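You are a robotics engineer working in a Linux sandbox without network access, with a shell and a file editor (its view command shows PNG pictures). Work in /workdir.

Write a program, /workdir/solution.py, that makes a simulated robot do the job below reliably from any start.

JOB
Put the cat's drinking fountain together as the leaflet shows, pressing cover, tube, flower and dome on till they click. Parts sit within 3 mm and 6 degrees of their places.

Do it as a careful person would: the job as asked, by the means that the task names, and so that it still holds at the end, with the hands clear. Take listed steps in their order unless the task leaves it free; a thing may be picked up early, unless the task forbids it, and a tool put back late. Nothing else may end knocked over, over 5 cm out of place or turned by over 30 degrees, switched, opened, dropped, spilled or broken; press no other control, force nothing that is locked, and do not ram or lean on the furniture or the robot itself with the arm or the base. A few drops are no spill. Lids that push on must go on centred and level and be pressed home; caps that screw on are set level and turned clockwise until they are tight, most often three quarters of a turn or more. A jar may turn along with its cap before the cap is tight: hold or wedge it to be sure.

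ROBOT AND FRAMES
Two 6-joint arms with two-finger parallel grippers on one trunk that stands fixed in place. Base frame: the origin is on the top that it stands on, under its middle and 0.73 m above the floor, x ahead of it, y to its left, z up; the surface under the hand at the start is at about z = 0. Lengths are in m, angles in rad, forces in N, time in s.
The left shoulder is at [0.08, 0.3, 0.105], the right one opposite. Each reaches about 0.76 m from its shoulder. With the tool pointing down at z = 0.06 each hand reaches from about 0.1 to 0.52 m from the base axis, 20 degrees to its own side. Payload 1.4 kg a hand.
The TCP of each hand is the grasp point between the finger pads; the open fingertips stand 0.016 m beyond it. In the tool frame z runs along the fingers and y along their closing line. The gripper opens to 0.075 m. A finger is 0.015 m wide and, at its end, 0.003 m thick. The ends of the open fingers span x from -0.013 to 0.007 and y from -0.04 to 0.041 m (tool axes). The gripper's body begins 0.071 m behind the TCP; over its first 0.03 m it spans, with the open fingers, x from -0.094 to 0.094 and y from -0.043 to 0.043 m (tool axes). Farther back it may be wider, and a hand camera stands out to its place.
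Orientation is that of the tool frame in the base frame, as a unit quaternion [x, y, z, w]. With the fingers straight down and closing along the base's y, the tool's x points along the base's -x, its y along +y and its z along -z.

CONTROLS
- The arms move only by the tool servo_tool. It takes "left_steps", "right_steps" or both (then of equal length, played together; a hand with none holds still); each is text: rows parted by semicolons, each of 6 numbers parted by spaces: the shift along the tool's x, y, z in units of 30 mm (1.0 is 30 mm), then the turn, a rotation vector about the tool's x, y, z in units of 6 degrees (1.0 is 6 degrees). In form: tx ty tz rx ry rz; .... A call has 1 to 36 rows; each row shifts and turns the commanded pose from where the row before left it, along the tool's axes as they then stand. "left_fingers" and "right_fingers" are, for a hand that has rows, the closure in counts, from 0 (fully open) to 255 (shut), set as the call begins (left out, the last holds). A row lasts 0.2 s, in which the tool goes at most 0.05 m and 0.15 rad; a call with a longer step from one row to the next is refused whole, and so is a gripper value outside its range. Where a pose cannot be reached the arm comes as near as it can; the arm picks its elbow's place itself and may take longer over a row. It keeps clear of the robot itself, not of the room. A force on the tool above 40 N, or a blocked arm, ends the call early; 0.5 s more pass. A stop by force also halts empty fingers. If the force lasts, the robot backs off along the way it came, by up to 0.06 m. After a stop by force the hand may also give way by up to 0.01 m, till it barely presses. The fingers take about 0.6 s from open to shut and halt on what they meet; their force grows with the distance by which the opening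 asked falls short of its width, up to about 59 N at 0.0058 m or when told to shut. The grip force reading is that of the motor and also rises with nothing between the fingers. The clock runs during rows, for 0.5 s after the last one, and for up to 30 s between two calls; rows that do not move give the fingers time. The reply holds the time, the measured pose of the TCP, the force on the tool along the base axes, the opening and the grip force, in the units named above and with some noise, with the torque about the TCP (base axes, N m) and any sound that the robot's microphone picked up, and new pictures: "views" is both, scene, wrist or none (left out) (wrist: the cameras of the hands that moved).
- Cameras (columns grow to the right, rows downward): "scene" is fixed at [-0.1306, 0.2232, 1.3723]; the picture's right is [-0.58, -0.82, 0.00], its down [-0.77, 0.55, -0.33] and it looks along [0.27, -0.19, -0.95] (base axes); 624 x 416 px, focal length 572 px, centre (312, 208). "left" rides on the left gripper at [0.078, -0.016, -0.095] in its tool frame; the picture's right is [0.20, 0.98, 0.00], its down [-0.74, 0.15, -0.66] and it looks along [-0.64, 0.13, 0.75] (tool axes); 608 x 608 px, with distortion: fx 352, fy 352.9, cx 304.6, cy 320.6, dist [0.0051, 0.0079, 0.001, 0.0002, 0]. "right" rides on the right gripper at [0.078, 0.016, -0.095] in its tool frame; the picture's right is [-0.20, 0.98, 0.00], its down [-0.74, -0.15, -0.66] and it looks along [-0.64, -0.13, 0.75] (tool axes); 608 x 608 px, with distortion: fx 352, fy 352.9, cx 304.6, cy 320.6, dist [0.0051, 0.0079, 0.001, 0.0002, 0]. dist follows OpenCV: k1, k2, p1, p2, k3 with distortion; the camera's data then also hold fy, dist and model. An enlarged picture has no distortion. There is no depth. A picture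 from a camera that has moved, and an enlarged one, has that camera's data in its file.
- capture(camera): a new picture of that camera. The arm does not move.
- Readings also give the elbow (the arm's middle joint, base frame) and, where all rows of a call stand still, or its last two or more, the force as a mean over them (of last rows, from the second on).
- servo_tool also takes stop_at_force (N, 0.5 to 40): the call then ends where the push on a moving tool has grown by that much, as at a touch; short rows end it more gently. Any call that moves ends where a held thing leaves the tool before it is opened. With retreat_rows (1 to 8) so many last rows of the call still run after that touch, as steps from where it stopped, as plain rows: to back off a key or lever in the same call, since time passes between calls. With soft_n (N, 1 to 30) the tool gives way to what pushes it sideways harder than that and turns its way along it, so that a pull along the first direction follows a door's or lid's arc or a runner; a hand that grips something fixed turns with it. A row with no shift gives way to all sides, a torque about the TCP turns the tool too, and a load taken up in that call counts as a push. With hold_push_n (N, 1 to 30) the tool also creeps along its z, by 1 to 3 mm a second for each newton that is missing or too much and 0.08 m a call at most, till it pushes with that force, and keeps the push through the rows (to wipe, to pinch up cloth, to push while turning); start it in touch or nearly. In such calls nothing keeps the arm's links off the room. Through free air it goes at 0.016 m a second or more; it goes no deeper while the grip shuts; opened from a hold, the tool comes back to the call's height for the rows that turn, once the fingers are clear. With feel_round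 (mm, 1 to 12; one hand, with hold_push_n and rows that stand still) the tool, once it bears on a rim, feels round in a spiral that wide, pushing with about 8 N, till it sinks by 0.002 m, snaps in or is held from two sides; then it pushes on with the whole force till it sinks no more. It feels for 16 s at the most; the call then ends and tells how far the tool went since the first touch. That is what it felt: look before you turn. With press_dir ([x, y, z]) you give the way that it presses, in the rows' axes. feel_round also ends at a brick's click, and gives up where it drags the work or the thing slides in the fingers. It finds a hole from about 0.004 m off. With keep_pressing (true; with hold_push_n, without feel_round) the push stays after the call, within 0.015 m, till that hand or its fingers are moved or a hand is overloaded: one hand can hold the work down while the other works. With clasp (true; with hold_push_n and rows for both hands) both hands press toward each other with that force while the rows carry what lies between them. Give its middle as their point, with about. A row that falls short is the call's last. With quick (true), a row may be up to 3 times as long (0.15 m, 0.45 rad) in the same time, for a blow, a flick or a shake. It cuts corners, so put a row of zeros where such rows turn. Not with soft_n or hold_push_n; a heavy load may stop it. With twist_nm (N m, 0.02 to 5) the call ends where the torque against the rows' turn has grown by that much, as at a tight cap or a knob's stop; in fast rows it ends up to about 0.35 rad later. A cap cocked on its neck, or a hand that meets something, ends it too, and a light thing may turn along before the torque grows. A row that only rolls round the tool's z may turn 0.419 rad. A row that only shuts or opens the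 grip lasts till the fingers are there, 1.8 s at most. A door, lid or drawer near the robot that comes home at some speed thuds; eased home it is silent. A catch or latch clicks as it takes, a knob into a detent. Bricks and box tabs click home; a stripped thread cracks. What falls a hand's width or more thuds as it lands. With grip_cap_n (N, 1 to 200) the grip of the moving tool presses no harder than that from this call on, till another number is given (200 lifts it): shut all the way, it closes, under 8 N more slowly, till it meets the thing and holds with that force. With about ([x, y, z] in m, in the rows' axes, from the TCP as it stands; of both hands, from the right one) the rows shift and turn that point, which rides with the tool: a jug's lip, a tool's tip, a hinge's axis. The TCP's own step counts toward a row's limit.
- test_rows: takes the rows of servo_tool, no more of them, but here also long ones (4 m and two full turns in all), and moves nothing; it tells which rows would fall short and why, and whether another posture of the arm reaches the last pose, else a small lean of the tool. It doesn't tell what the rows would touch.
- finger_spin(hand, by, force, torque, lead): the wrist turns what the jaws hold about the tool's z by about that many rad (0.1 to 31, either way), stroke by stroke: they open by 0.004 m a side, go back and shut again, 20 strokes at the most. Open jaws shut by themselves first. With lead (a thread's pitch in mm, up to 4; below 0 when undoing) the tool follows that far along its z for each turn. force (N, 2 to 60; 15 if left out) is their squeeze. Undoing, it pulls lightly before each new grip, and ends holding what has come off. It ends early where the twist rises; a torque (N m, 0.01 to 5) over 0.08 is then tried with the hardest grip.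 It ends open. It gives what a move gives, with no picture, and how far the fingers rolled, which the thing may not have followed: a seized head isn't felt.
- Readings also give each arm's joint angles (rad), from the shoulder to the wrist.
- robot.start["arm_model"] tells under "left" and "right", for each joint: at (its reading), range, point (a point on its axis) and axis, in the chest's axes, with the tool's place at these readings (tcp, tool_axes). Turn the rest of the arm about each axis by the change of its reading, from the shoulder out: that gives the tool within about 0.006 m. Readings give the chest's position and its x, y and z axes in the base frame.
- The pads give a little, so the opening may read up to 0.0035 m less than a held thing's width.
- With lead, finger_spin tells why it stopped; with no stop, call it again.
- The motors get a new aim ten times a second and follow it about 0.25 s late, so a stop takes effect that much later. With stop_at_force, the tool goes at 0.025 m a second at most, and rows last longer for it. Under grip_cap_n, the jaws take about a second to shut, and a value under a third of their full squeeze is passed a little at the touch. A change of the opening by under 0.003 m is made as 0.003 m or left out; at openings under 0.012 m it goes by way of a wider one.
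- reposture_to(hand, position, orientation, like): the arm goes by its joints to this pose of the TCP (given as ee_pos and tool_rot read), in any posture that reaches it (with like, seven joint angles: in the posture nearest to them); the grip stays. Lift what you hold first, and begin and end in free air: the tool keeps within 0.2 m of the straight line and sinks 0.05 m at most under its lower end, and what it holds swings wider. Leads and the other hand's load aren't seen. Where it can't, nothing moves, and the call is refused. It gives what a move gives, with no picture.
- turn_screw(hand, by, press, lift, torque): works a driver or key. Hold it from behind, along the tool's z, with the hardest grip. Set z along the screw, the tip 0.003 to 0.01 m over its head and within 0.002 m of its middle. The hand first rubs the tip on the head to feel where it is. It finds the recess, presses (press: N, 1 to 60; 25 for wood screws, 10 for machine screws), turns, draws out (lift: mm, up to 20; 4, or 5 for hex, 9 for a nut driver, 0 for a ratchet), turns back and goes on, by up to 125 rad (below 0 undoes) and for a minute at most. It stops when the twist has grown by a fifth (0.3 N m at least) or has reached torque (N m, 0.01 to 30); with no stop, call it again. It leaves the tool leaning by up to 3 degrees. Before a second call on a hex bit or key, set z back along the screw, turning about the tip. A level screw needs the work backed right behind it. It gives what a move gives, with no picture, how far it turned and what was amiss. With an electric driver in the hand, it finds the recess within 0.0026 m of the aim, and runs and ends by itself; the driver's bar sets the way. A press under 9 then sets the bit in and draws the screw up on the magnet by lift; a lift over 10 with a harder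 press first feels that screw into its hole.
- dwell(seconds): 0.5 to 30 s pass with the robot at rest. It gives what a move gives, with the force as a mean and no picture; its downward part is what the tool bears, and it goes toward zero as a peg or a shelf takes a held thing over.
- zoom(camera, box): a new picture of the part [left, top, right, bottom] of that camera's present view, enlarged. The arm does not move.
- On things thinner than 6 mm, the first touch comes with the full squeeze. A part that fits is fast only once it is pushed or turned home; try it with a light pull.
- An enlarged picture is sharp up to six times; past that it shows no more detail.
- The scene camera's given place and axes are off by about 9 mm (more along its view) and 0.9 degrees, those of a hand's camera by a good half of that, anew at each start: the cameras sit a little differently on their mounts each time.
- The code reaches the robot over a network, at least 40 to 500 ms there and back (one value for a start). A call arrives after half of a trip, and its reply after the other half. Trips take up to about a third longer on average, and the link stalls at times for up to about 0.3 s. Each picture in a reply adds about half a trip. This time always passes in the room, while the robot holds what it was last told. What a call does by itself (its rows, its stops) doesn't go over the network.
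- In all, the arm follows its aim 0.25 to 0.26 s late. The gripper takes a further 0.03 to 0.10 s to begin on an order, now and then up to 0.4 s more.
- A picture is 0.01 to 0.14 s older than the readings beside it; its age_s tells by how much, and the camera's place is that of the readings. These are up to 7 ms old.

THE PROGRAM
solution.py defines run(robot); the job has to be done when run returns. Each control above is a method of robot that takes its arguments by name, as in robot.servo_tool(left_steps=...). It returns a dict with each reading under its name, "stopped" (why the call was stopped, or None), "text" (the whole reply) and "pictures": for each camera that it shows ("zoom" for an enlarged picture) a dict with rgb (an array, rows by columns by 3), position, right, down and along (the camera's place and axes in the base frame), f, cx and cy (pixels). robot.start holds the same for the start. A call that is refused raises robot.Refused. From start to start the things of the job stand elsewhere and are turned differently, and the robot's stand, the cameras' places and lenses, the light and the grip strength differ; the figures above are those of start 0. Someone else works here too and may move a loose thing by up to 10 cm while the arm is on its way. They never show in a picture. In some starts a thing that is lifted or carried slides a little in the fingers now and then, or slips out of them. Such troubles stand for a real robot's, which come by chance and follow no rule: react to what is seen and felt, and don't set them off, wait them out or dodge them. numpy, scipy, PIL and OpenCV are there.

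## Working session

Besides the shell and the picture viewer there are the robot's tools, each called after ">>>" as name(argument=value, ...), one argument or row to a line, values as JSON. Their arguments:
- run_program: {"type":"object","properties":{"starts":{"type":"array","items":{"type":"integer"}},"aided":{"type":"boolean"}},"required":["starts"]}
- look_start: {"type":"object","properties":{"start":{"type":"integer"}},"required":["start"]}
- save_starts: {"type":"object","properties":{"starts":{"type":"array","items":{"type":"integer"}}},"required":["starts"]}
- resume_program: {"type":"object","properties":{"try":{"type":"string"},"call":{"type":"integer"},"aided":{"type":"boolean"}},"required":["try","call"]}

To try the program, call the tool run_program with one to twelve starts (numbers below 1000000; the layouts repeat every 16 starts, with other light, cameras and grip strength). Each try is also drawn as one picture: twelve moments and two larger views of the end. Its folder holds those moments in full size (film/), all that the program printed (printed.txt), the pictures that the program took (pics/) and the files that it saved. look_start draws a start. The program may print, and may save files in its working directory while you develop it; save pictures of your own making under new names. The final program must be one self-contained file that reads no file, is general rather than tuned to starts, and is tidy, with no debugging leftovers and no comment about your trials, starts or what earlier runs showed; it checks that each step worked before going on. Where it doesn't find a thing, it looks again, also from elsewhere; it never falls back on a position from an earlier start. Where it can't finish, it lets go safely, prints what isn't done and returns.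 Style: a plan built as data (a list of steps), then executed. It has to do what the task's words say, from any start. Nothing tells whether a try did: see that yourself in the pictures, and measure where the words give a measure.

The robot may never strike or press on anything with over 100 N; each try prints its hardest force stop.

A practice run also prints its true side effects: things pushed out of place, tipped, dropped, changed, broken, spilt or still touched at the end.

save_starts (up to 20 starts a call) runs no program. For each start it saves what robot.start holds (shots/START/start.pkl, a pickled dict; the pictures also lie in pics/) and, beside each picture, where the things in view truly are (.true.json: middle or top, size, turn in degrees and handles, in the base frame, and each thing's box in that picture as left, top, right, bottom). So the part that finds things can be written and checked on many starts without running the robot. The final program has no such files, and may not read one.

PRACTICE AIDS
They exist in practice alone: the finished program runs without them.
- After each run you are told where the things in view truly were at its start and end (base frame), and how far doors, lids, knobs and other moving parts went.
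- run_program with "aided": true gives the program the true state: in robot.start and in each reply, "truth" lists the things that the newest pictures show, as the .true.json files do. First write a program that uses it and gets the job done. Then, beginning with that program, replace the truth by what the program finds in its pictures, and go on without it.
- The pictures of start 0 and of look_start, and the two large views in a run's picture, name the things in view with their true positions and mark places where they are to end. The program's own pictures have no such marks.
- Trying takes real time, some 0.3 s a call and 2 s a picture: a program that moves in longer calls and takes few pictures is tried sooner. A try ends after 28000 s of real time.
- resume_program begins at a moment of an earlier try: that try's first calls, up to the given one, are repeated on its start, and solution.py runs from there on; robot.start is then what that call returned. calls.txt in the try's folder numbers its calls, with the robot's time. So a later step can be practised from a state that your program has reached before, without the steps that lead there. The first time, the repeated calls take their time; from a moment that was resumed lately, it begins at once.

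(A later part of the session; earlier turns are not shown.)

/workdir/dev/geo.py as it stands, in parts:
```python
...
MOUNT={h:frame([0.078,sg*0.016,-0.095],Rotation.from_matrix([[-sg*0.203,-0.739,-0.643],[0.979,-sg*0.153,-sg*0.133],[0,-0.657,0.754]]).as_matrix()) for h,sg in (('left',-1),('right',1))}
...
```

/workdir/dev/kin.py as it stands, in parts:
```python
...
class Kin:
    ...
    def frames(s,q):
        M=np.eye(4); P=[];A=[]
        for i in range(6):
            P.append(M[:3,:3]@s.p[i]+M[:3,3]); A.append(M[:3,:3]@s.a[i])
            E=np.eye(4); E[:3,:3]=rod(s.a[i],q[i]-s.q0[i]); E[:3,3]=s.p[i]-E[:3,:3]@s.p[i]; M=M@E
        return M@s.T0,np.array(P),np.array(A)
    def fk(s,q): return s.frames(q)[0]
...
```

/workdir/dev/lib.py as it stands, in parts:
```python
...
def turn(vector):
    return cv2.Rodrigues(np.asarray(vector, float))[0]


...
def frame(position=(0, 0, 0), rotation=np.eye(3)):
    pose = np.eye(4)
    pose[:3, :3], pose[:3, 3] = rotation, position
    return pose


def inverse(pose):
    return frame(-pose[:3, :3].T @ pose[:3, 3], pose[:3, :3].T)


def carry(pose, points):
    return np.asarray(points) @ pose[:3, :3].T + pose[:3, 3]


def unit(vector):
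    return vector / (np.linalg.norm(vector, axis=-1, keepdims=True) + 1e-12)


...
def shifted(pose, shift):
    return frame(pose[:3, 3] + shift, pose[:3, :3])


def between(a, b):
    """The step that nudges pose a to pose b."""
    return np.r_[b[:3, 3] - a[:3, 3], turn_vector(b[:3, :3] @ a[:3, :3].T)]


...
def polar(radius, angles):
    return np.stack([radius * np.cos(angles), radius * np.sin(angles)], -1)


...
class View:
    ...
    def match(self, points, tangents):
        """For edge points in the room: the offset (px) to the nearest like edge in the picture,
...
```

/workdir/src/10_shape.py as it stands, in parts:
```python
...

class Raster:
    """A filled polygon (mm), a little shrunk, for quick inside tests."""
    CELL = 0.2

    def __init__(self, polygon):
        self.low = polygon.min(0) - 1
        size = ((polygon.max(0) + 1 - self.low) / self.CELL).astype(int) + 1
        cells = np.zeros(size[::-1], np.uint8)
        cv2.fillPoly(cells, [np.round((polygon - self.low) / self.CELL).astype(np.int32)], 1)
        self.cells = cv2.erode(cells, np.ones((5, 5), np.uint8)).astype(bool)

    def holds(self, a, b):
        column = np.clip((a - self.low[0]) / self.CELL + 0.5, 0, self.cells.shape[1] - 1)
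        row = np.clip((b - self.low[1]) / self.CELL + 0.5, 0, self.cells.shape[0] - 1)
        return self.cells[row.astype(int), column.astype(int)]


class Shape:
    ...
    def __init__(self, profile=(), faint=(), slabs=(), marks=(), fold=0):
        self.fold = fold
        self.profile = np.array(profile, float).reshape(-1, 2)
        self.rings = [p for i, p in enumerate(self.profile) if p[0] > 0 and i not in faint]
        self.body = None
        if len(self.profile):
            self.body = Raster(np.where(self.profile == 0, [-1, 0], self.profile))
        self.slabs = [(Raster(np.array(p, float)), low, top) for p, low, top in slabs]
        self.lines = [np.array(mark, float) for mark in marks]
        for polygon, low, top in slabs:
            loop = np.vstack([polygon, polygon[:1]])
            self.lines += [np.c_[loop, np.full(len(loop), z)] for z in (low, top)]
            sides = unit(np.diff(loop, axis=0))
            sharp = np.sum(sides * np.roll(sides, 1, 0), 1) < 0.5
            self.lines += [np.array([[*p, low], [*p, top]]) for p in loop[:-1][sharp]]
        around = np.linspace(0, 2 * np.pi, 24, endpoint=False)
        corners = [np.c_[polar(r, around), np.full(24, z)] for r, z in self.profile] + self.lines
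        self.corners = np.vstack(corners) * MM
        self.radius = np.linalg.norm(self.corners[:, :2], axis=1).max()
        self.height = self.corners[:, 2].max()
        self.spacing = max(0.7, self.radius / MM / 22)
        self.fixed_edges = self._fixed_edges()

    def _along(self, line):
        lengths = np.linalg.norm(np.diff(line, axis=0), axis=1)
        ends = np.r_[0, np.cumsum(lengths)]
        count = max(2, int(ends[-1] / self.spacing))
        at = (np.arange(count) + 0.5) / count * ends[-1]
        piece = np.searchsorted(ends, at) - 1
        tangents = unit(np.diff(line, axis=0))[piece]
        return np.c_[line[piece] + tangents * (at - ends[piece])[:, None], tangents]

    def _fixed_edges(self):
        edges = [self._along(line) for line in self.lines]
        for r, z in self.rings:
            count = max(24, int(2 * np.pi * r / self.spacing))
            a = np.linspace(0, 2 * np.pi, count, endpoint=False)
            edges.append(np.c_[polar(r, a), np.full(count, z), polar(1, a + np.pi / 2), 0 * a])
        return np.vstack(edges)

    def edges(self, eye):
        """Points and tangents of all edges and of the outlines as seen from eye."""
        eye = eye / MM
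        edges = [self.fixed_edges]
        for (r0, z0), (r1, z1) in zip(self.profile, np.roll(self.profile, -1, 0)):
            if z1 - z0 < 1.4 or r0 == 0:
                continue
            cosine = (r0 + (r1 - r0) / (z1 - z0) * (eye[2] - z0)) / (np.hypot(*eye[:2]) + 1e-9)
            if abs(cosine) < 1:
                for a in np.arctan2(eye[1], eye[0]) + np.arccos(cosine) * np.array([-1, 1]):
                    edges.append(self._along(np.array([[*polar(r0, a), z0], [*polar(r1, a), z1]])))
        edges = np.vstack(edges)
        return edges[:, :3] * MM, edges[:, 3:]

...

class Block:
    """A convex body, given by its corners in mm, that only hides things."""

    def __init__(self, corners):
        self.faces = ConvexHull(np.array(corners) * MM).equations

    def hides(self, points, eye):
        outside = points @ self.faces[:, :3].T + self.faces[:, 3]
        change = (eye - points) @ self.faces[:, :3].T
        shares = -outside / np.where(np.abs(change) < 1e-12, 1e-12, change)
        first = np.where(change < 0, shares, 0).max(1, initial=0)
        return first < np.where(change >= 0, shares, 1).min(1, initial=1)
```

>>> run_program(
  starts=[1],
)

```text
start 1: the program ran to its end; ended at 159 s after 196 calls; force stops 0; side effects: none; picture: runs/009_start1/film.png
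truly, at the start (base frame, m): cordless pump middle [0.263, 0.215, 0.024], turned 132.0 degrees; impeller middle [0.241, -0.109, 0.021], turned 37.0 degrees; foam ring middle [0.106, -0.119, 0.01], turned 18.0 degrees; filter dish middle [0.449, 0.222, 0.022], turned -22.0 degrees; carbon filter middle [0.243, 0.307, 0.019], turned 90.0 degrees; carbon filter middle [0.243, -0.337, 0.019], turned -90.0 degrees; drinking plate middle [0.4, -0.225, 0.021], turned -90.0 degrees; impeller cover middle [0.154, -0.246, 0.018], turned 13.0 degrees; riser tube middle [0.129, 0.225, 0.008], turned -100.0 degrees; flower spout middle [0.094, 0.08, 0.013], turned 105.0 degrees; flower dome middle [0.275, -0.22, 0.018], turned 74.0 degrees; fountain leaflet middle [0.632, -0.186, 0.133], turned -91.0 degrees; fountain basin middle [0.375, -0.015, 0.047], turned -90.0 degrees; drying board middle [0.33, -0.015, 0.012], turned -90.0 degrees; linen napkin middle [0.568, -0.602, 0.131], its own corners [[0.735, -0.441, 0.132], [0.431, -0.437, 0.134], [0.413, -0.744, 0.131], [0.718, -0.749, 0.131]], 100% lying open; badge stand leaflet middle [0.175, -0.309, -0.207], turned -180.0 degrees
truly, at the end (base frame, m): cordless pump middle [0.263, 0.215, 0.024], turned 132.0 degrees; impeller middle [0.241, -0.109, 0.021], turned 37.0 degrees; foam ring middle [0.106, -0.119, 0.01], turned 18.0 degrees; filter dish middle [0.449, 0.222, 0.022], turned -22.0 degrees; carbon filter middle [0.243, 0.306, 0.019], turned 90.0 degrees; carbon filter middle [0.243, -0.337, 0.019], turned -90.0 degrees; drinking plate middle [0.4, -0.225, 0.021], turned -90.0 degrees; impeller cover middle [0.155, -0.247, 0.018], turned 12.0 degrees; riser tube middle [0.129, 0.225, 0.008], turned -100.0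 degrees; flower spout middle [0.094, 0.08, 0.013], turned 105.0 degrees; flower dome middle [0.275, -0.22, 0.018], turned 74.0 degrees; drying board middle [0.33, -0.015, 0.012], turned -90.0 degrees; fountain basin middle [0.376, -0.016, 0.047], turned -90.0 degrees; fountain leaflet middle [0.632, -0.186, 0.133], turned -91.0 degrees; linen napkin middle [0.568, -0.602, 0.131], its own corners [[0.735, -0.441, 0.132], [0.431, -0.437, 0.134], [0.413, -0.744, 0.131], [0.718, -0.749, 0.131]], 100% lying open; badge stand leaflet middle [0.175, -0.309, -0.207], turned -180.0 degrees
dict_keys(['stopped', 'text', '3.04 times; it has an f, cx and cy of its own', 'pictures']) {'position': array([0.1986, 0.1516, 0.1253]), 'right': array([ 0.5192,  0.8515, -0.0737]), 'down': array([ 0.4383, -0.1912,  0.8783]), 'along': array([ 0.7337, -0.4882, -0.4725]), 'f': 1070.6, 'cx': 318.0, 'cy': 366.5, 'age_s': 0.134}
dict_keys(['stopped', 'text', 'taken', 'pictures']) {'position': array([0.1986, 0.1515, 0.1253]), 'right': array([ 0.5192,  0.8515, -0.0736]), 'down': array([ 0.4382, -0.1913,  0.8783]), 'along': array([ 0.7337, -0.4883, -0.4725]), 'f': 352.0, 'cx': 304.6, 'cy': 320.6, 'fy': 352.9, 'dist': array([0.0051, 0.0079, 0.001 , 0.0002, 0.    ]), 'model': 'radial', 'age_s': 0.113}
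```

```bash
cd /workdir/dev; cat > t12.py <<'E'
import pickle,numpy as np
np.set_printoptions(precision=1,suppress=True,linewidth=190)
o=pickle.load(open('../runs/009_start1/out.pkl','rb'))
for h in ('left','right'):
    print(h); a=o[h]; print('cmd',' '.join('%3d'%round(v*1000) for v in a[:,0]))
    for j in range(6): print('j%d '%(j+1),' '.join('%3d'%round(v*1000) for v in a[:,1+j]))
for p in (11,0,22):
    a=o[p]; print(p); print((a*np.r_[[1000]*4,1,1,1,[1000]*6])[::2])
E
python t12.py
```

```text
left
cmd   0   2   4   6   8  10  12  14  16  18  20  22  24  26  28  30  28  26  24  22  20  18  16  14  12  10   8   6   4   2   0  -2  -4  -6  -8 -10 -12 -14 -16 -18 -20 -22 -24 -26 -28 -30 -28 -26 -24 -22 -20 -18 -16 -14 -12 -10  -8  -6  -4  -2
j1   -1  -1   1   1   3   8   6  12  12  13  13  15  19  17  19  25  24  25  24  22  20  20  17  17  15  10  12  10   6   6   5  -1  -2  -2  -4  -4  -9  -9  -9 -16 -20 -20 -23 -29 -27 -29 -27 -25 -25 -23 -23 -23 -22 -20 -18 -18 -11 -11 -11  -6
j2    9   7   7   7   7   7   7   7   9   9  13  13  18  18  18  23  25  23  25  25  23  23  23  23  23  20  20  16  16   9   9   7   6   6  -1   0  -1  -7  -7  -7 -10 -12 -15 -17 -17 -17 -21 -21 -21 -21 -21 -21 -21 -21 -21 -21 -21 -15 -14 -10
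j3  -13  -8  -6  -3   1   1   4   4  10  11  15  15  18  18  23  25  25  25  25  23  22  22  22  22  20  16  16  16   8   8   4   3   3  -1  -3  -3  -4  -6  -6 -10 -11 -13 -13 -18 -25 -25 -25 -25 -25 -25 -25 -18 -17 -18 -17 -13 -11 -11  -8  -8
j4   12  10  10  10  10  10  12  12  15  15  21  21  26  24  26  28  28  28  28  28  24  24  22  21  21  17  17  14  14   5   5   3   1   1  -4  -4  -6 -11 -11 -11 -13 -13 -18 -19 -19 -19 -23 -23 -23 -23 -21 -21 -16 -16 -14 -14 -14  -7  -7  -7
j5   -5  -4  -4  -2   2   5   3  10  10  16  14  14  19  19  22  28  28  28  28  28  22  22  19  17  17  10  10  10  10   5   5  -2   0   0  -2  -2  -9  -9  -9 -14 -18 -18 -18 -25 -25 -23 -25 -23 -23 -23 -23 -23 -23 -19 -18 -18 -11 -12 -12  -5
j6    5   5   5   5   7   7   7  10  10  12  12  12  14  14  21  24  24  24  24  24  24  24  16  16  14  12  12  12  10   2   2   0   0   0  -2  -2  -9  -9  -9 -12 -21 -21 -21 -23 -24 -26 -26 -26 -26 -26 -26 -26 -17 -17 -17 -17 -14 -14  -9  -7
right
cmd   0   2   4   6   8  10  12  14  16  18  20  22  24  26  28  30  28  26  24  22  20  18  16  14  12  10   8   6   4   2   0  -2  -4  -6  -8 -10 -12 -14 -16 -18 -20 -22 -24 -26 -28 -30 -28 -26 -24 -22 -20 -18 -16 -14 -12 -10  -8  -6  -4  -2
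j1   -8  -8  -2  -2  -1   3   5   6   6  12  13  13  19  19  24  24  24  22  22  20  20  17  17  15  13  13   8   6   6   5   1  -1  -2  -6  -6  -8  -9 -11 -18 -16 -20 -22 -23 -25 -29 -29 -27 -27 -27 -25 -22 -23 -20 -20 -15 -13 -13 -13  -9  -9
j2   13  11  11  11  11  11  11  11  11  14  14  16  16  16  20  20  23  23  23  21  23  21  21  21  18  20  18  18  18  18  13  13   6   4   6   2   0   0  -3  -7 -10 -17 -17 -19 -17 -21 -21 -22 -21 -21 -21 -21 -21 -21 -21 -15 -15 -14 -14 -12
j3  -15 -11 -10  -8  -8  -4   1   4   4   4  10  13  18  18  18  25  25  25  23  23  23  23  18  15  13  13  13  13   8   6   6  -3  -3  -3  -4  -4  -8  -8 -10 -10 -11 -13 -13 -17 -25 -25 -25 -25 -25 -25 -24 -24 -22 -18 -18 -15 -13 -13 -10  -3
j4   15  14  14  14  14  14  15  14  15  19  19  21  21  22  24  24  26  26  28  26  26  26  26  24  15  17  17  15  15  14   7   7   0   0   0  -2  -2  -4  -4  -7 -11 -19 -19 -23 -21 -25 -25 -25 -23 -23 -23 -23 -21 -21 -19  -9 -11 -11  -7  -7
j5   -7  -9  -2  -2  -2   3   3   3   3  10  10  16  16  16  22  21  21  22  21  21  21  19  19  17  19  19  12  12  12  12   5   5   3  -4  -2  -2  -4  -4 -11 -11 -21 -19 -19 -23 -23 -28 -26 -26 -26 -26 -23 -25 -23 -21 -18 -16 -16 -16  -9  -7
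j6    5   5   5   5   5   7   7   9   9  10  10  16  16  19  21  21  21  21  21  21  21  19  19  19  14  14  12  12   5   5   5   3  -2  -2  -2  -2  -9  -9 -10 -12 -21 -21 -21 -21 -23 -30 -28 -28 -28 -26 -26 -21 -21 -19 -17 -12 -12 -12 -12  -9
11
[[  40.   290.6   90.3   45.3   -0.3    1.5    2.6    5.     6.    14.9  -18.3    3.7   -3.2]
 [  30.   290.9   90.    44.4    0.7   -0.1   10.1    5.    23.9   32.4  -47.6    3.7   -3.2]
 [  20.   291.5   89.6   43.7   -1.2    1.7   14.8    5.    45.2   45.4  -69.     3.7   -3.2]
 [  10.   292.1   88.6   42.    -3.8    4.    19.2    5.    77.    43.   -72.4    4.7   -3.2]
 [   0.   292.3   88.3   39.9   -5.8    6.2   23.8    5.    92.3   58.2 -100.9    6.7   -0.2]
 [ -10.   292.2   87.9   37.1   -7.     7.9   29.2    5.   113.    64.9 -121.3   10.7    1.8]]
0
[[  40.   289.5   90.1   56.5    2.6   -2.3   10.1    2.    29.3   31.4  -48.2    6.7    4.8]
 [  30.   289.6   89.6   55.5    1.4   -0.8   15.1    2.    48.8   41.1  -66.3    6.7    4.8]
 [  20.   290.    89.3   54.2   -2.2    1.9   18.9    2.    72.6   48.1  -82.1    6.7    2.8]
 [  10.   289.9   89.    53.2   -2.6    2.7   23.3    2.    89.6   63.7 -107.7    6.7    2.8]
 [   0.   289.8   88.8   50.1   -3.2    3.4   27.2    2.   107.    70.7 -129.1    8.7    2.8]]
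22
[[  40.   291.3   89.4   46.5   -0.2    0.5    2.     1.9   12.6   11.8  -13.7   -0.3   -2.2]
 [  30.   291.4   89.    35.3    0.3   -0.1    2.1   -0.1    8.8   10.8  -12.    -0.3   -2.2]
 [  20.   290.5   89.5   30.4    0.1   -0.4    8.1   -0.1   19.7   20.6  -35.6   -0.3   -2.2]
 [  10.   290.4   89.6   29.7   -1.9    1.1   15.9    1.9   47.3   33.   -62.6   -0.3   -3.2]
 [   0.   290.1   89.8   29.    -4.     3.2   22.3   -0.1   72.7   46.   -94.1   -0.3   -3.2]
 [ -10.   289.5   90.    25.9   -5.6    4.8   28.5   -0.1   94.    54.5 -123.8   -0.3   -3.2]]
```

```bash
cd /workdir/dev; cat > t11.py <<'E'
from cal import *
from kin import *
D=pickle.load(open('camtrue.pkl','rb'))
U=np.array([MM,MM,MM,DEG,DEG,DEG]); W=np.array([.5,.5,.5,.15,.15,.15])
G=[]
for s in (1,3,7,8,11):
    st=pickle.load(open(f'../shots/{s}/start.pkl','rb'))
    for h in ('left','right'): G.append((s,h,Kin(st,h),[d for d in D if d['s']==s and d['h']==h]))
def levers(K,q):
    T,P_,A=K.frames(q); pts=[P_[2],P_[3],P_[4],carry(T,np.array([-.044,0,-.1])),carry(T,np.array([.07,0,-.1]))]
    return np.array([[np.cross(p-P_[j],-Z)@A[j] for p in pts] for j in range(6)])
def tau(K,q):
    l=levers(K,q); m=np.array([1.1,1.,.45,.7,.12])*9.8; M=np.array([[0]*5,[1]*5,[0,1,1,1,1],[0,0,1,1,1],[0,0,0,1,1],[0,0,0,1,1]])
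    return (l*M)@m
for d in G[0][3]: print(d['tag'],d['q'],tau(G[0][2],d['q']))
for mode in ('none','mount','sag','sag+mount','sag+mount+play'):
    def res(x,g):
        s,h,K,ds=g; r=[]; c=x[9:]
        def model(q,t): 
            dq=x[:6].copy()
            if 'sag' in mode: dq[1:5]+=c[:4]*t[1:5]*1e-3
            if 'play' in mode: dq[3]+=c[7]*np.tanh(t[3]/0.1)*1e-3
            return K.fk(q+dq)
        sh=K.T0[:3,3]-model(K.q0,tau(K,K.q0))[:3,3]
        for d in ds:
            if 't' not in d: d['t']=tau(K,d['q']); d['T0']=K.fk(d['q'])
            cam=shifted(model(d['q'],d['t']),sh)@inverse(d['T0'])@d['read']@inverse(MOUNT[h])@frame(x[6:9]+('mount' in mode)*c[4:7]*MM*[1,1 if h=='left' else -1,1])
            r.append(between(cam,d['true']@d['tool'])/U/W)
        return np.r_[np.ravel(r),x[6:9]/MM/1]
    X_=np.zeros((10,9)); c=np.zeros(8)
    for it in range(3):
        H=np.eye(98)*1e-4; b=np.zeros(98); R=[]
        for i,g in enumerate(G):
            x=np.r_[X_[i],c]; r=res(x,g); Jm=np.array([(res(x+1e-5*e,g)-r)/1e-5 for e in np.eye(17)]).T; idx=np.r_[9*i:9*i+9,90:98]
            H[np.ix_(idx,idx)]+=Jm.T@Jm; b[idx]-=Jm.T@r; R.append(r[:48].reshape(8,6)*W)
        dx=np.linalg.solve(H,b); X_+=dx[:90].reshape(10,9); c+=dx[90:]
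    print(mode,c,'\n',np.vstack(R).std(0),X_[:,:6].mean(0)/DEG,X_[:,:6].std(0)/DEG,X_[:,6:].std(0)/MM)
print(np.mean(R[::2],0))
E
python t11.py
```

```text
s2 [0.78 0.5  0.92 1.38 1.57 0.01] [ 0.    9.86  5.71  0.54  0.   -0.  ]
s3 [0.83 0.25 1.37 1.41 1.57 0.  ] [ 0.    7.84  5.71  0.19  0.   -0.  ]
s1 [0.43 0.26 1.35 1.4  1.56 0.  ] [ 0.    7.92  5.73  0.23  0.   -0.  ]
s0 [0.07 0.45 1.21 1.4  1.56 0.01] [ 0.    9.49  5.71  0.16  0.   -0.  ]
s4 [1.08 0.18 1.49 1.47 1.57 0.  ] [ 0.    7.2   5.6   0.04  0.   -0.  ]
s5 [ 1.39 -0.13  1.8   1.47  1.57  0.  ] [ 0.    4.44  5.6   0.04  0.   -0.  ]
s6 [ 0.67 -0.21  1.87  1.48  1.58 -0.01] [ 0.    3.79  5.6   0.05 -0.    0.  ]
s7 [-0.14 -0.2   1.87  1.48  1.57 -0.01] [ 0.    3.82  5.59  0.03 -0.    0.  ]
none [0. 0. 0. 0. 0. 0. 0. 0.] 
 [0.57 0.69 1.2  0.44 0.19 0.14] [ 0.11  0.05 -0.98  1.28  0.71 -0.23] [0.46 0.14 0.58 2.33 1.47 1.53] [0.53 0.77 0.6 ]
mount [ 0.    0.    0.    0.   -0.48 -0.43  0.9   0.  ] 
 [0.56 0.69 1.2  0.44 0.19 0.14] [ 0.11  0.06 -1.05  1.36  0.71 -0.23] [0.46 0.14 0.57 2.33 1.47 1.53] [0.53 0.65 0.6 ]
sag [ -0.54  -6.38  19.52 696.33   0.     0.     0.     0.  ] 
 [0.54 0.54 1.09 0.41 0.18 0.14] [ 0.21  0.23  2.96 -0.67  0.68 -0.13] [0.46 0.15 0.57 2.27 1.47 1.53] [0.46 0.72 0.6 ]
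sag+mount [ -0.49 -10.24  20.47 725.46   0.17   0.45   0.86   0.  ] 
 [0.55 0.54 1.09 0.4  0.18 0.14] [ 0.22  0.23  4.18 -0.67  0.68 -0.13] [0.46 0.15 0.55 2.27 1.47 1.53] [0.46 0.61 0.59]
sag+mount+play [ -0.54  -8.13  21.89 724.43   0.29   0.45   0.79  -0.9 ] 
 [0.55 0.55 1.09 0.4  0.19 0.14] [ 0.22  0.26  3.62 -0.78  0.68 -0.13] [0.46 0.15 0.56 2.27 1.47 1.53] [0.46 0.61 0.6 ]
[[ 0.14 -0.23 -0.43  0.26 -0.2  -0.08]
 [ 0.37  0.43 -0.51  0.28 -0.06  0.11]
 [-0.68  0.27  0.13 -0.18 -0.17 -0.08]
 [ 0.17  0.93  1.74 -0.7  -0.08  0.08]
 [ 0.1  -0.11 -1.58  0.44 -0.14  0.11]
 [-0.48  0.29 -1.22  0.67 -0.15  0.18]
 [-0.32 -0.55  0.34  0.02 -0.39 -0.16]
 [ 0.7  -0.39  1.4  -0.32 -0.55 -0.16]]
```

```bash
cd /workdir/dev; cat > t11b.py <<'E'
exec(open('t11.py').read().split('for d in G[0][3]')[0])
for mode in ('tilt','tilt+sag','tilt+gain'):
    def res(x,g):
        s,h,K,ds=g; r=[]; c=x[11:]
        def model(q,t): 
            dq=x[:6].copy()
            if 'sag' in mode: dq[1:4]+=c[:3]*t[1:4]*1e-3
            if 'gain' in mode: dq+=c[:6]*(q-K.q0)*1e-2
            return frame(rotation=turn([x[9],x[10],0]))@K.fk(q+dq)
        sh=K.T0[:3,3]-model(K.q0,tau(K,K.q0))[:3,3]
        for d in ds:
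            if 't' not in d: d['t']=tau(K,d['q']); d['T0']=K.fk(d['q'])
            cam=shifted(model(d['q'],d['t']),sh)@inverse(d['T0'])@d['read']@inverse(MOUNT[h])@frame(x[6:9])
            r.append(between(cam,d['true']@d['tool'])/U/W)
        return np.r_[np.ravel(r),x[6:9]/MM/1]
    X_=np.zeros((10,11)); c=np.zeros(6)
    for it in range(3):
        H=np.eye(116)*1e-2; b=np.zeros(116); R=[]
        for i,g in enumerate(G):
            x=np.r_[X_[i],c]; r=res(x,g); Jm=np.array([(res(x+1e-5*e,g)-r)/1e-5 for e in np.eye(17)]).T; idx=np.r_[11*i:11*i+11,110:116]
            H[np.ix_(idx,idx)]+=Jm.T@Jm; b[idx]-=Jm.T@r; R.append(r[:48].reshape(8,6)*W)
        dx=np.linalg.solve(H,b); X_+=dx[:110].reshape(10,11); c+=dx[110:]
    print(mode,c,'\n',np.vstack(R).std(0)); print(np.c_[X_[:,:6]/DEG,X_[:,6:9]/MM,X_[:,9:]/DEG])
    print(np.mean(R[::2],0))
E
python t11b.py
```

```text
tilt [0. 0. 0. 0. 0. 0.] 
 [0.5  0.47 0.45 0.15 0.15 0.14]
[[-0.03  0.72 -1.2   2.93  0.2  -1.01 -0.19  0.87 -0.65  0.27 -0.77]
 [-0.14  0.42 -0.86  3.6  -0.63 -2.4  -0.85 -0.62 -1.98 -0.08 -0.79]
 [ 0.82  0.91 -0.56  2.03  2.98 -0.3  -0.52 -0.06 -0.68  0.04 -1.21]
 [-0.43  0.64  0.31 -2.86 -1.3  -2.7   0.13 -0.03 -1.13 -0.18 -1.04]
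 [ 0.42  0.54  0.05  1.42  2.4  -1.29 -1.58  0.88 -1.08  0.02 -1.11]
 [-0.1   0.7  -0.15 -2.83 -0.79  0.53 -0.21 -1.45 -0.56  0.11 -0.98]
 [-0.93  0.72 -1.33  3.85 -1.48 -0.55 -0.67 -0.75 -0.88  0.19 -1.14]
 [-0.52  0.63 -0.59  1.3  -1.02 -0.19 -0.25 -0.28 -1.26 -0.08 -0.96]
 [-0.23  0.63 -0.65  0.27  0.08  1.04 -0.36 -0.47 -0.16  0.15 -0.81]
 [ 0.09  0.37 -0.1  -0.57  0.91  2.82 -0.02 -0.06 -1.2  -0.22 -0.65]]
[[-0.21 -0.34  0.51  0.28  0.19  0.09]
 [ 0.26  0.33  0.11  0.07  0.02  0.12]
 [-0.68  0.26 -0.69  0.03 -0.02 -0.05]
 [-0.15  0.67  0.09 -0.19  0.11  0.08]
 [ 0.14 -0.15 -0.33 -0.05 -0.09  0.05]
 [ 0.05  0.22  0.45 -0.02  0.07  0.12]
 [-0.06 -0.47 -0.12 -0.11 -0.22 -0.21]
 [ 0.77 -0.26  0.09  0.08 -0.14 -0.2 ]]
tilt+sag [ 0.18 10.   11.09  0.    0.    0.  ] 
 [0.46 0.45 0.47 0.11 0.11 0.14]
[[-0.03  0.52 -3.09  1.64  0.19 -1.    0.08  0.85 -0.69  0.25 -0.81]
 [-0.14  0.18 -2.53  2.14 -0.63 -2.4  -0.73 -0.64 -2.09 -0.06 -0.81]
 [ 0.82  0.69 -2.3   0.61  2.98 -0.3  -0.39 -0.04 -0.77  0.02 -1.24]
 [-0.44  0.39 -1.41 -4.27 -1.3  -2.71  0.08 -0.05 -1.3  -0.16 -1.07]
 [ 0.42  0.33 -1.47 -0.23  2.39 -1.28 -1.25  0.85 -1.17  0.   -1.16]
 [-0.1   0.44 -1.84 -4.26 -0.78  0.53 -0.27 -1.47 -0.75  0.13 -1.  ]
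 [-0.92  0.53 -3.09  2.43 -1.49 -0.55 -0.3  -0.77 -0.92  0.17 -1.18]
 [-0.52  0.39 -2.36 -0.08 -1.01 -0.19 -0.19 -0.3  -1.38 -0.06 -0.98]
 [-0.23  0.43 -2.46 -1.09  0.08  1.05 -0.09 -0.49 -0.24  0.13 -0.85]
 [ 0.09  0.14 -1.83 -1.98  0.92  2.82  0.06 -0.08 -1.33 -0.19 -0.67]]
[[-0.24 -0.3   0.5   0.06 -0.04  0.08]
 [ 0.4   0.17  0.11  0.02 -0.02  0.12]
 [-0.52  0.18 -0.7  -0.   -0.11 -0.05]
 [ 0.01  0.66  0.06 -0.17  0.06  0.08]
 [ 0.09 -0.06 -0.43  0.03 -0.03  0.05]
 [ 0.05  0.28  0.52  0.09  0.12  0.12]
 [-0.2  -0.38 -0.07 -0.03 -0.11 -0.21]
 [ 0.55 -0.3   0.16  0.09  0.   -0.2 ]]
tilt+gain [-0.2   0.17  0.21 -6.03 -8.34 20.63] 
 [0.42 0.47 0.47 0.12 0.12 0.12]
[[ 0.04  0.91 -0.5   2.26  0.19 -0.89  0.82  0.59 -0.68  0.27 -0.82]
 [-0.09  0.48  0.23  2.49 -0.62 -2.27 -0.34 -0.49 -1.94 -0.09 -0.8 ]
 [ 0.87  0.99  0.42  1.02  3.   -0.18 -0.   -0.18 -0.64  0.04 -1.22]
 [-0.37  0.68  1.24 -3.85 -1.26 -2.54  0.24  0.07 -1.02 -0.17 -1.04]
 [ 0.49  0.68  1.29  0.18  2.4  -1.12 -0.63  0.65 -1.09  0.03 -1.14]
 [-0.03  0.74  0.8  -3.84 -0.75  0.68 -0.12 -1.42 -0.46  0.11 -0.98]
 [-0.86  0.91 -0.43  2.97 -1.47 -0.42  0.54 -0.97 -0.87  0.2  -1.17]
 [-0.45  0.71  0.3   0.36 -0.99 -0.08  0.17 -0.22 -1.19 -0.08 -0.96]
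 [-0.15  0.83  0.11 -0.5   0.1   1.21  0.66 -0.66 -0.13  0.15 -0.85]
 [ 0.16  0.45  0.81 -1.54  0.94  2.9   0.43 -0.02 -1.1  -0.22 -0.65]]
[[-0.29 -0.37  0.67  0.14  0.05  0.03]
 [ 0.41  0.    0.1   0.01 -0.02  0.11]
 [-0.54  0.17 -0.73 -0.01 -0.08 -0.04]
 [ 0.08  0.84  0.15 -0.19  0.04  0.07]
 [-0.02 -0.06 -0.24  0.04 -0.02  0.01]
 [ 0.08  0.23  0.44  0.07  0.11  0.03]
 [-0.24 -0.32 -0.2  -0.01 -0.12 -0.17]
 [ 0.2  -0.3  -0.01  0.11  0.02 -0.03]]
```

```bash
cd /workdir
python - <<'E'
s=open('src/10_shape.py').read()
i=s.index('class Block:')
s=s[:i]+'''class Block:
    """A convex body, given by its corners in mm."""

    def __init__(self, corners):
        self.hull = ConvexHull(np.array(corners) * MM)
        self.faces = np.unique(self.hull.equations.round(6), axis=0)

    def distance(self, points):
        return (points @ self.faces[:, :3].T + self.faces[:, 3]).max(-1)

    def skin(self, spacing):
        """Points all over its surface."""
        points = []
        for corners in self.hull.points[self.hull.simplices]:
            n = int(np.ptp(corners, axis=0).max() / spacing) + 1
            shares = np.array([(i, j, n - i - j) for i in range(n + 1) for j in range(n + 1 - i)])
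            points.append(shares @ corners / n)
        points = np.vstack([self.hull.points, *points])
        return points[np.unique(np.round(points / spacing), axis=0, return_index=True)[1]]

    def hides(self, points, eye):
        outside = points @ self.faces[:, :3].T + self.faces[:, 3]
        change = (eye - points) @ self.faces[:, :3].T
        shares = -outside / np.where(np.abs(change) < 1e-12, 1e-12, change)
        first = np.where(change < 0, shares, 0).max(1, initial=0)
        return first < np.where(change >= 0, shares, 1).min(1, initial=1)


def box(xs, ys, zs):
    return Block([(x, y, z) for x in xs for y in ys for z in zs])
'''
s=s.replace('''        self.fixed_edges = self._fixed_edges()

    def _along(self, line):
        lengths = np.linalg.norm(np.diff(line, axis=0), axis=1)
        ends = np.r_[0, np.cumsum(lengths)]
        count = max(2, int(ends[-1] / self.spacing))
        at = (np.arange(count) + 0.5) / count * ends[-1]
        piece = np.searchsorted(ends, at) - 1
        tangents = unit(np.diff(line, axis=0))[piece]
        return np.c_[line[piece] + tangents * (at - ends[piece])[:, None], tangents]

    def _fixed_edges(self):
        edges = [self._along(line) for line in self.lines]
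        for r, z in self.rings:
            count = max(24, int(2 * np.pi * r / self.spacing))
            a = np.linspace(0, 2 * np.pi, count, endpoint=False)
            edges.append(np.c_[polar(r, a), np.full(count, z), polar(1, a + np.pi / 2), 0 * a])
        return np.vstack(edges)
''','''        self.fixed_edges = np.vstack([along(line, self.spacing) for line in self.lines]
                                     + [around(r, z, self.spacing) for r, z in self.rings])
        self.skin = self._skin(min(3.0, 2 * self.spacing)) * MM

    def _skin(self, spacing):
        """Points all over its surface."""
        points = [self.fixed_edges[:, :3]]
        if self.body:
            outline = along(np.vstack([self.profile, self.profile[:1]]), spacing)
            points += [around(r, z, spacing)[:, :3] for r, z in outline[:, :2]]
        for raster, low, top in self.slabs:
            cells = np.argwhere(raster.cells[::15, ::15])[:, ::-1] * 15 * raster.CELL + raster.low
            points += [np.c_[cells, np.full(len(cells), z)] for z in (low, top)]
        return np.vstack(points)
''')
s=s.replace("edges.append(self._along(np.array([[*polar(r0, a), z0], [*polar(r1, a), z1]])))","""side = np.array([[*polar(r0, a), z0], [*polar(r1, a), z1]])
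                    edges.append(along(side, self.spacing))""")
s=s.replace('''        around = np.linspace(0, 2 * np.pi, 24, endpoint=False)
        corners = [np.c_[polar(r, around), np.full(24, z)] for r, z in self.profile] + self.lines
''','''        corners = [around(r, z, 100)[:, :3] for r, z in self.profile] + self.lines
''')
s=s.replace('''class Raster:''','''def along(line, spacing):
    """Evenly spaced points of a chain of straight pieces, each followed by its tangent."""
    pieces = np.diff(line, axis=0)
    ends = np.r_[0, np.cumsum(np.linalg.norm(pieces, axis=1))]
    count = max(2, int(ends[-1] / spacing))
    at = (np.arange(count) + 0.5) / count * ends[-1]
    piece = np.searchsorted(ends, at) - 1
    tangents = unit(pieces)[piece]
    return np.c_[line[piece] + tangents * (at - ends[piece])[:, None], tangents]


def around(radius, z, spacing):
    """Evenly spaced points of a level circle, each followed by its tangent."""
    a = np.linspace(0, 2 * np.pi, max(24, int(2 * np.pi * radius / spacing)), endpoint=False)
    return np.c_[polar(radius, a), 0 * a + z, polar(1, a + np.pi / 2), 0 * a]


class Raster:''')
open('src/10_shape.py','w').write(s)
E
grep -e 'leaflet \|napkin\|drying' all.txt | cut -c1-110 | sort | uniq -c | head -50; python - <<'E'
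import json,glob
for s in range(16):
    names=set()
    for f in glob.glob(f'/workdir/shots/{s}/pics/*.true.json')+glob.glob(f'/workdir/shots/{s}/*.true.json'):
        d=json.load(open(f)); d=d if isinstance(d,list) else d.get('things',d)
        for t in d: names.add(t['name'])
    print(s,sorted(n for n in names if not any(k in n for k in('pump','impeller','foam','filter','plate','tube','flower','fountain','drying'))))
E
```

```text
      2    badge stand leaflet [0.175, -0.309, -0.207] [0.42, 0.193, 0.265] -180.0 0 [-0.34, -0.075]
     14    drying board [0.33, -0.015, 0.012] [0.74, 0.33, 0.023] -90.0 0 [0.0, 0.023]
      2    drying board [0.33, 0.035, 0.012] [0.74, 0.33, 0.023] -90.0 0 [0.0, 0.023]
      1    fountain leaflet [0.605, -0.138, 0.133] [0.42, 0.193, 0.265] -89.0 0 [0.0, 0.265]
      1    fountain leaflet [0.615, -0.164, 0.133] [0.42, 0.193, 0.265] -91.0 0 [0.0, 0.265]
      1    fountain leaflet [0.616, -0.181, 0.133] [0.42, 0.193, 0.265] -87.0 0 [0.0, 0.265]
      1    fountain leaflet [0.63, -0.128, 0.133] [0.42, 0.193, 0.265] -89.0 0 [0.0, 0.265]
      1    fountain leaflet [0.632, -0.134, 0.133] [0.42, 0.193, 0.265] -93.0 0 [0.0, 0.265]
      1    fountain leaflet [0.632, -0.186, 0.133] [0.42, 0.193, 0.265] -91.0 0 [0.0, 0.265]
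      1    fountain leaflet [0.633, -0.16, 0.133] [0.42, 0.193, 0.265] -90.0 0 [0.0, 0.265]
      1    fountain leaflet [0.638, -0.129, 0.133] [0.42, 0.193, 0.265] -99.0 0 [0.0, 0.265]
      1    fountain leaflet [0.639, -0.169, 0.133] [0.42, 0.193, 0.265] -92.0 0 [0.0, 0.265]
      1    fountain leaflet [0.64, -0.133, 0.133] [0.42, 0.193, 0.265] -86.0 0 [0.0, 0.265]
      1    fountain leaflet [0.642, -0.106, 0.133] [0.42, 0.193, 0.265] -86.0 0 [0.0, 0.265]
      1    fountain leaflet [0.642, -0.152, 0.133] [0.42, 0.193, 0.265] -82.0 0 [0.0, 0.265]
      1    fountain leaflet [0.648, -0.155, 0.133] [0.42, 0.193, 0.265] -91.0 0 [0.0, 0.265]
      1    fountain leaflet [0.65, -0.127, 0.133] [0.42, 0.193, 0.265] -84.0 0 [0.0, 0.265]
      1    fountain leaflet [0.656, -0.092, 0.133] [0.42, 0.193, 0.265] -100.0 0 [0.0, 0.265]
      1    fountain leaflet [0.664, -0.116, 0.133] [0.42, 0.193, 0.265] -80.0 0 [0.0, 0.265]
      1    hub leaflet [0.61, -0.309, -0.207] [0.42, 0.193, 0.265] -180.0 0 [-0.34, -0.075]
     16    linen napkin
0 ['linen napkin']
1 ['badge stand leaflet', 'linen napkin']
2 ['linen napkin']
3 ['linen napkin']
4 ['linen napkin']
5 ['linen napkin']
6 ['linen napkin']
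7 ['linen napkin']
8 ['badge stand leaflet', 'hub leaflet', 'linen napkin']
9 ['linen napkin']
10 ['linen napkin']
11 ['linen napkin']
12 ['linen napkin']
13 ['linen napkin']
14 ['linen napkin']
15 ['linen napkin']
```

```bash
cd /workdir; python - <<'E'
import re,numpy as np
cur=None; rows={}
for l in open('all.txt'):
    if l.startswith('---'): cur=int(l.split()[1]); continue
    m=re.match(r'\s+([a-z ]+) \[(.*?)\] \[(.*?)\] (\S+) (\S+)',l)
    if m: rows.setdefault(m[1],[]).append((cur,[float(v) for v in m[2].split(',')],float(m[4]),int(m[5])))
for n in ('cordless pump','impeller','impeller cover','foam ring','riser tube','flower spout','flower dome','carbon filter','filter dish','drinking plate'):
    print(n,' '.join('%d:(%d,%d%s%s)'%(s,c[0]*1000,c[1]*1000,',y%d'%y if n in('riser tube','carbon filter') else '',',t%d'%t if t not in(0,90) else '') for s,c,y,t in rows[n]))
E
```

```text
cordless pump 0:(155,-83,t22) 1:(263,215) 2:(34,127) 3:(75,171) 4:(130,177) 5:(167,97) 6:(153,-22,t20) 7:(222,110) 8:(222,89) 9:(135,124) 10:(355,346) 11:(188,-135) 12:(181,48) 13:(177,-84) 14:(144,-173) 15:(155,-29,t21)
impeller 0:(284,-184) 1:(241,-109) 2:(255,52) 3:(125,62) 4:(285,-209) 5:(283,-151) 6:(42,138) 7:(113,120,t180) 8:(95,135) 9:(242,67) 10:(170,122) 11:(167,-193) 12:(108,162,t180) 13:(204,73) 14:(205,78) 15:(230,161)
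impeller cover 0:(191,-17) 1:(154,-246,t23) 2:(222,-15) 3:(155,-119,t24) 4:(168,-43) 5:(174,-61) 6:(138,-107) 8:(157,66,t27) 9:(222,-15) 10:(250,-54) 11:(182,73) 12:(187,-28) 13:(108,194) 14:(183,-1) 15:(167,-183)
foam ring 0:(152,-219,t13) 1:(106,-119) 2:(222,-150) 3:(240,-167) 4:(189,-130) 5:(178,-138) 6:(222,-150) 7:(210,-201) 9:(195,-135) 10:(230,-159) 11:(226,-33) 12:(196,-137) 13:(182,-169) 14:(141,-109,t10) 15:(97,144)
riser tube 0:(230,-238,y67) 1:(129,225,y-100) 2:(142,-179,y-162) 3:(304,-349,y25) 4:(271,110,y-1) 5:(285,164,y-29) 6:(304,111,y7) 7:(251,-78,y-65) 8:(150,219,y-178) 9:(122,-133,y-98) 10:(136,-109,y-31) 11:(151,-102,y-60,t78) 12:(210,-223,y-60) 13:(262,-193,y-9) 14:(193,-52,y-67) 15:(127,-119,y126)
flower spout 0:(181,186) 1:(94,80) 2:(124,75) 4:(242,192) 5:(180,208) 6:(222,200) 7:(156,202,t23) 8:(180,-33) 9:(257,183) 11:(249,260) 12:(305,195) 13:(266,133) 14:(246,153) 15:(287,236)
flower dome 0:(226,-157) 1:(275,-220) 2:(336,-383) 3:(169,-193) 4:(175,-215) 5:(249,-25) 6:(171,-234) 7:(367,-363) 8:(324,-350) 9:(169,-11) 10:(165,-390,t20) 11:(223,-209) 12:(93,-107) 13:(200,-251) 14:(214,-182) 15:(265,-201)
carbon filter 0:(225,333,y41) 0:(234,-354,y-23) 1:(243,307,y90) 1:(243,-337,y-90) 2:(205,331,y77) 2:(202,-358,y-30) 3:(285,296,y89) 3:(202,-323,y75) 4:(211,322,y-76) 4:(194,-334,y-83) 5:(243,307,y90) 5:(200,-337,y-178) 6:(243,307,y90) 6:(219,-336,y-55) 7:(216,310,y101) 7:(207,-328,y61) 8:(228,335,y142) 8:(154,-344,y-177,t12) 9:(202,346,y120) 9:(191,-260,y-175) 10:(243,307,y90) 10:(300,-374,y-90) 11:(243,357,y90) 11:(243,-287,y-90) 12:(243,307,y90) 12:(243,-337,y-90) 13:(257,267,y-10) 13:(243,-337,y-90) 14:(243,307,y90) 14:(202,-344,y-13) 15:(243,357,y90) 15:(243,-287,y-90)
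filter dish 0:(441,268) 1:(449,222) 2:(456,250) 3:(479,226) 4:(398,190) 5:(422,281) 6:(447,188) 7:(466,216) 8:(442,267) 9:(443,241) 10:(398,190) 11:(461,259) 12:(500,186,t7) 13:(446,218) 14:(459,188) 15:(471,294)
drinking plate 0:(400,-225) 1:(400,-225) 2:(400,-225) 3:(400,-225) 4:(400,-225) 5:(400,-225) 6:(400,-225) 7:(400,-225) 8:(400,-225) 9:(400,-225) 10:(400,-225) 11:(400,-175) 12:(400,-225) 13:(400,-225) 14:(365,-236) 15:(400,-175)
```

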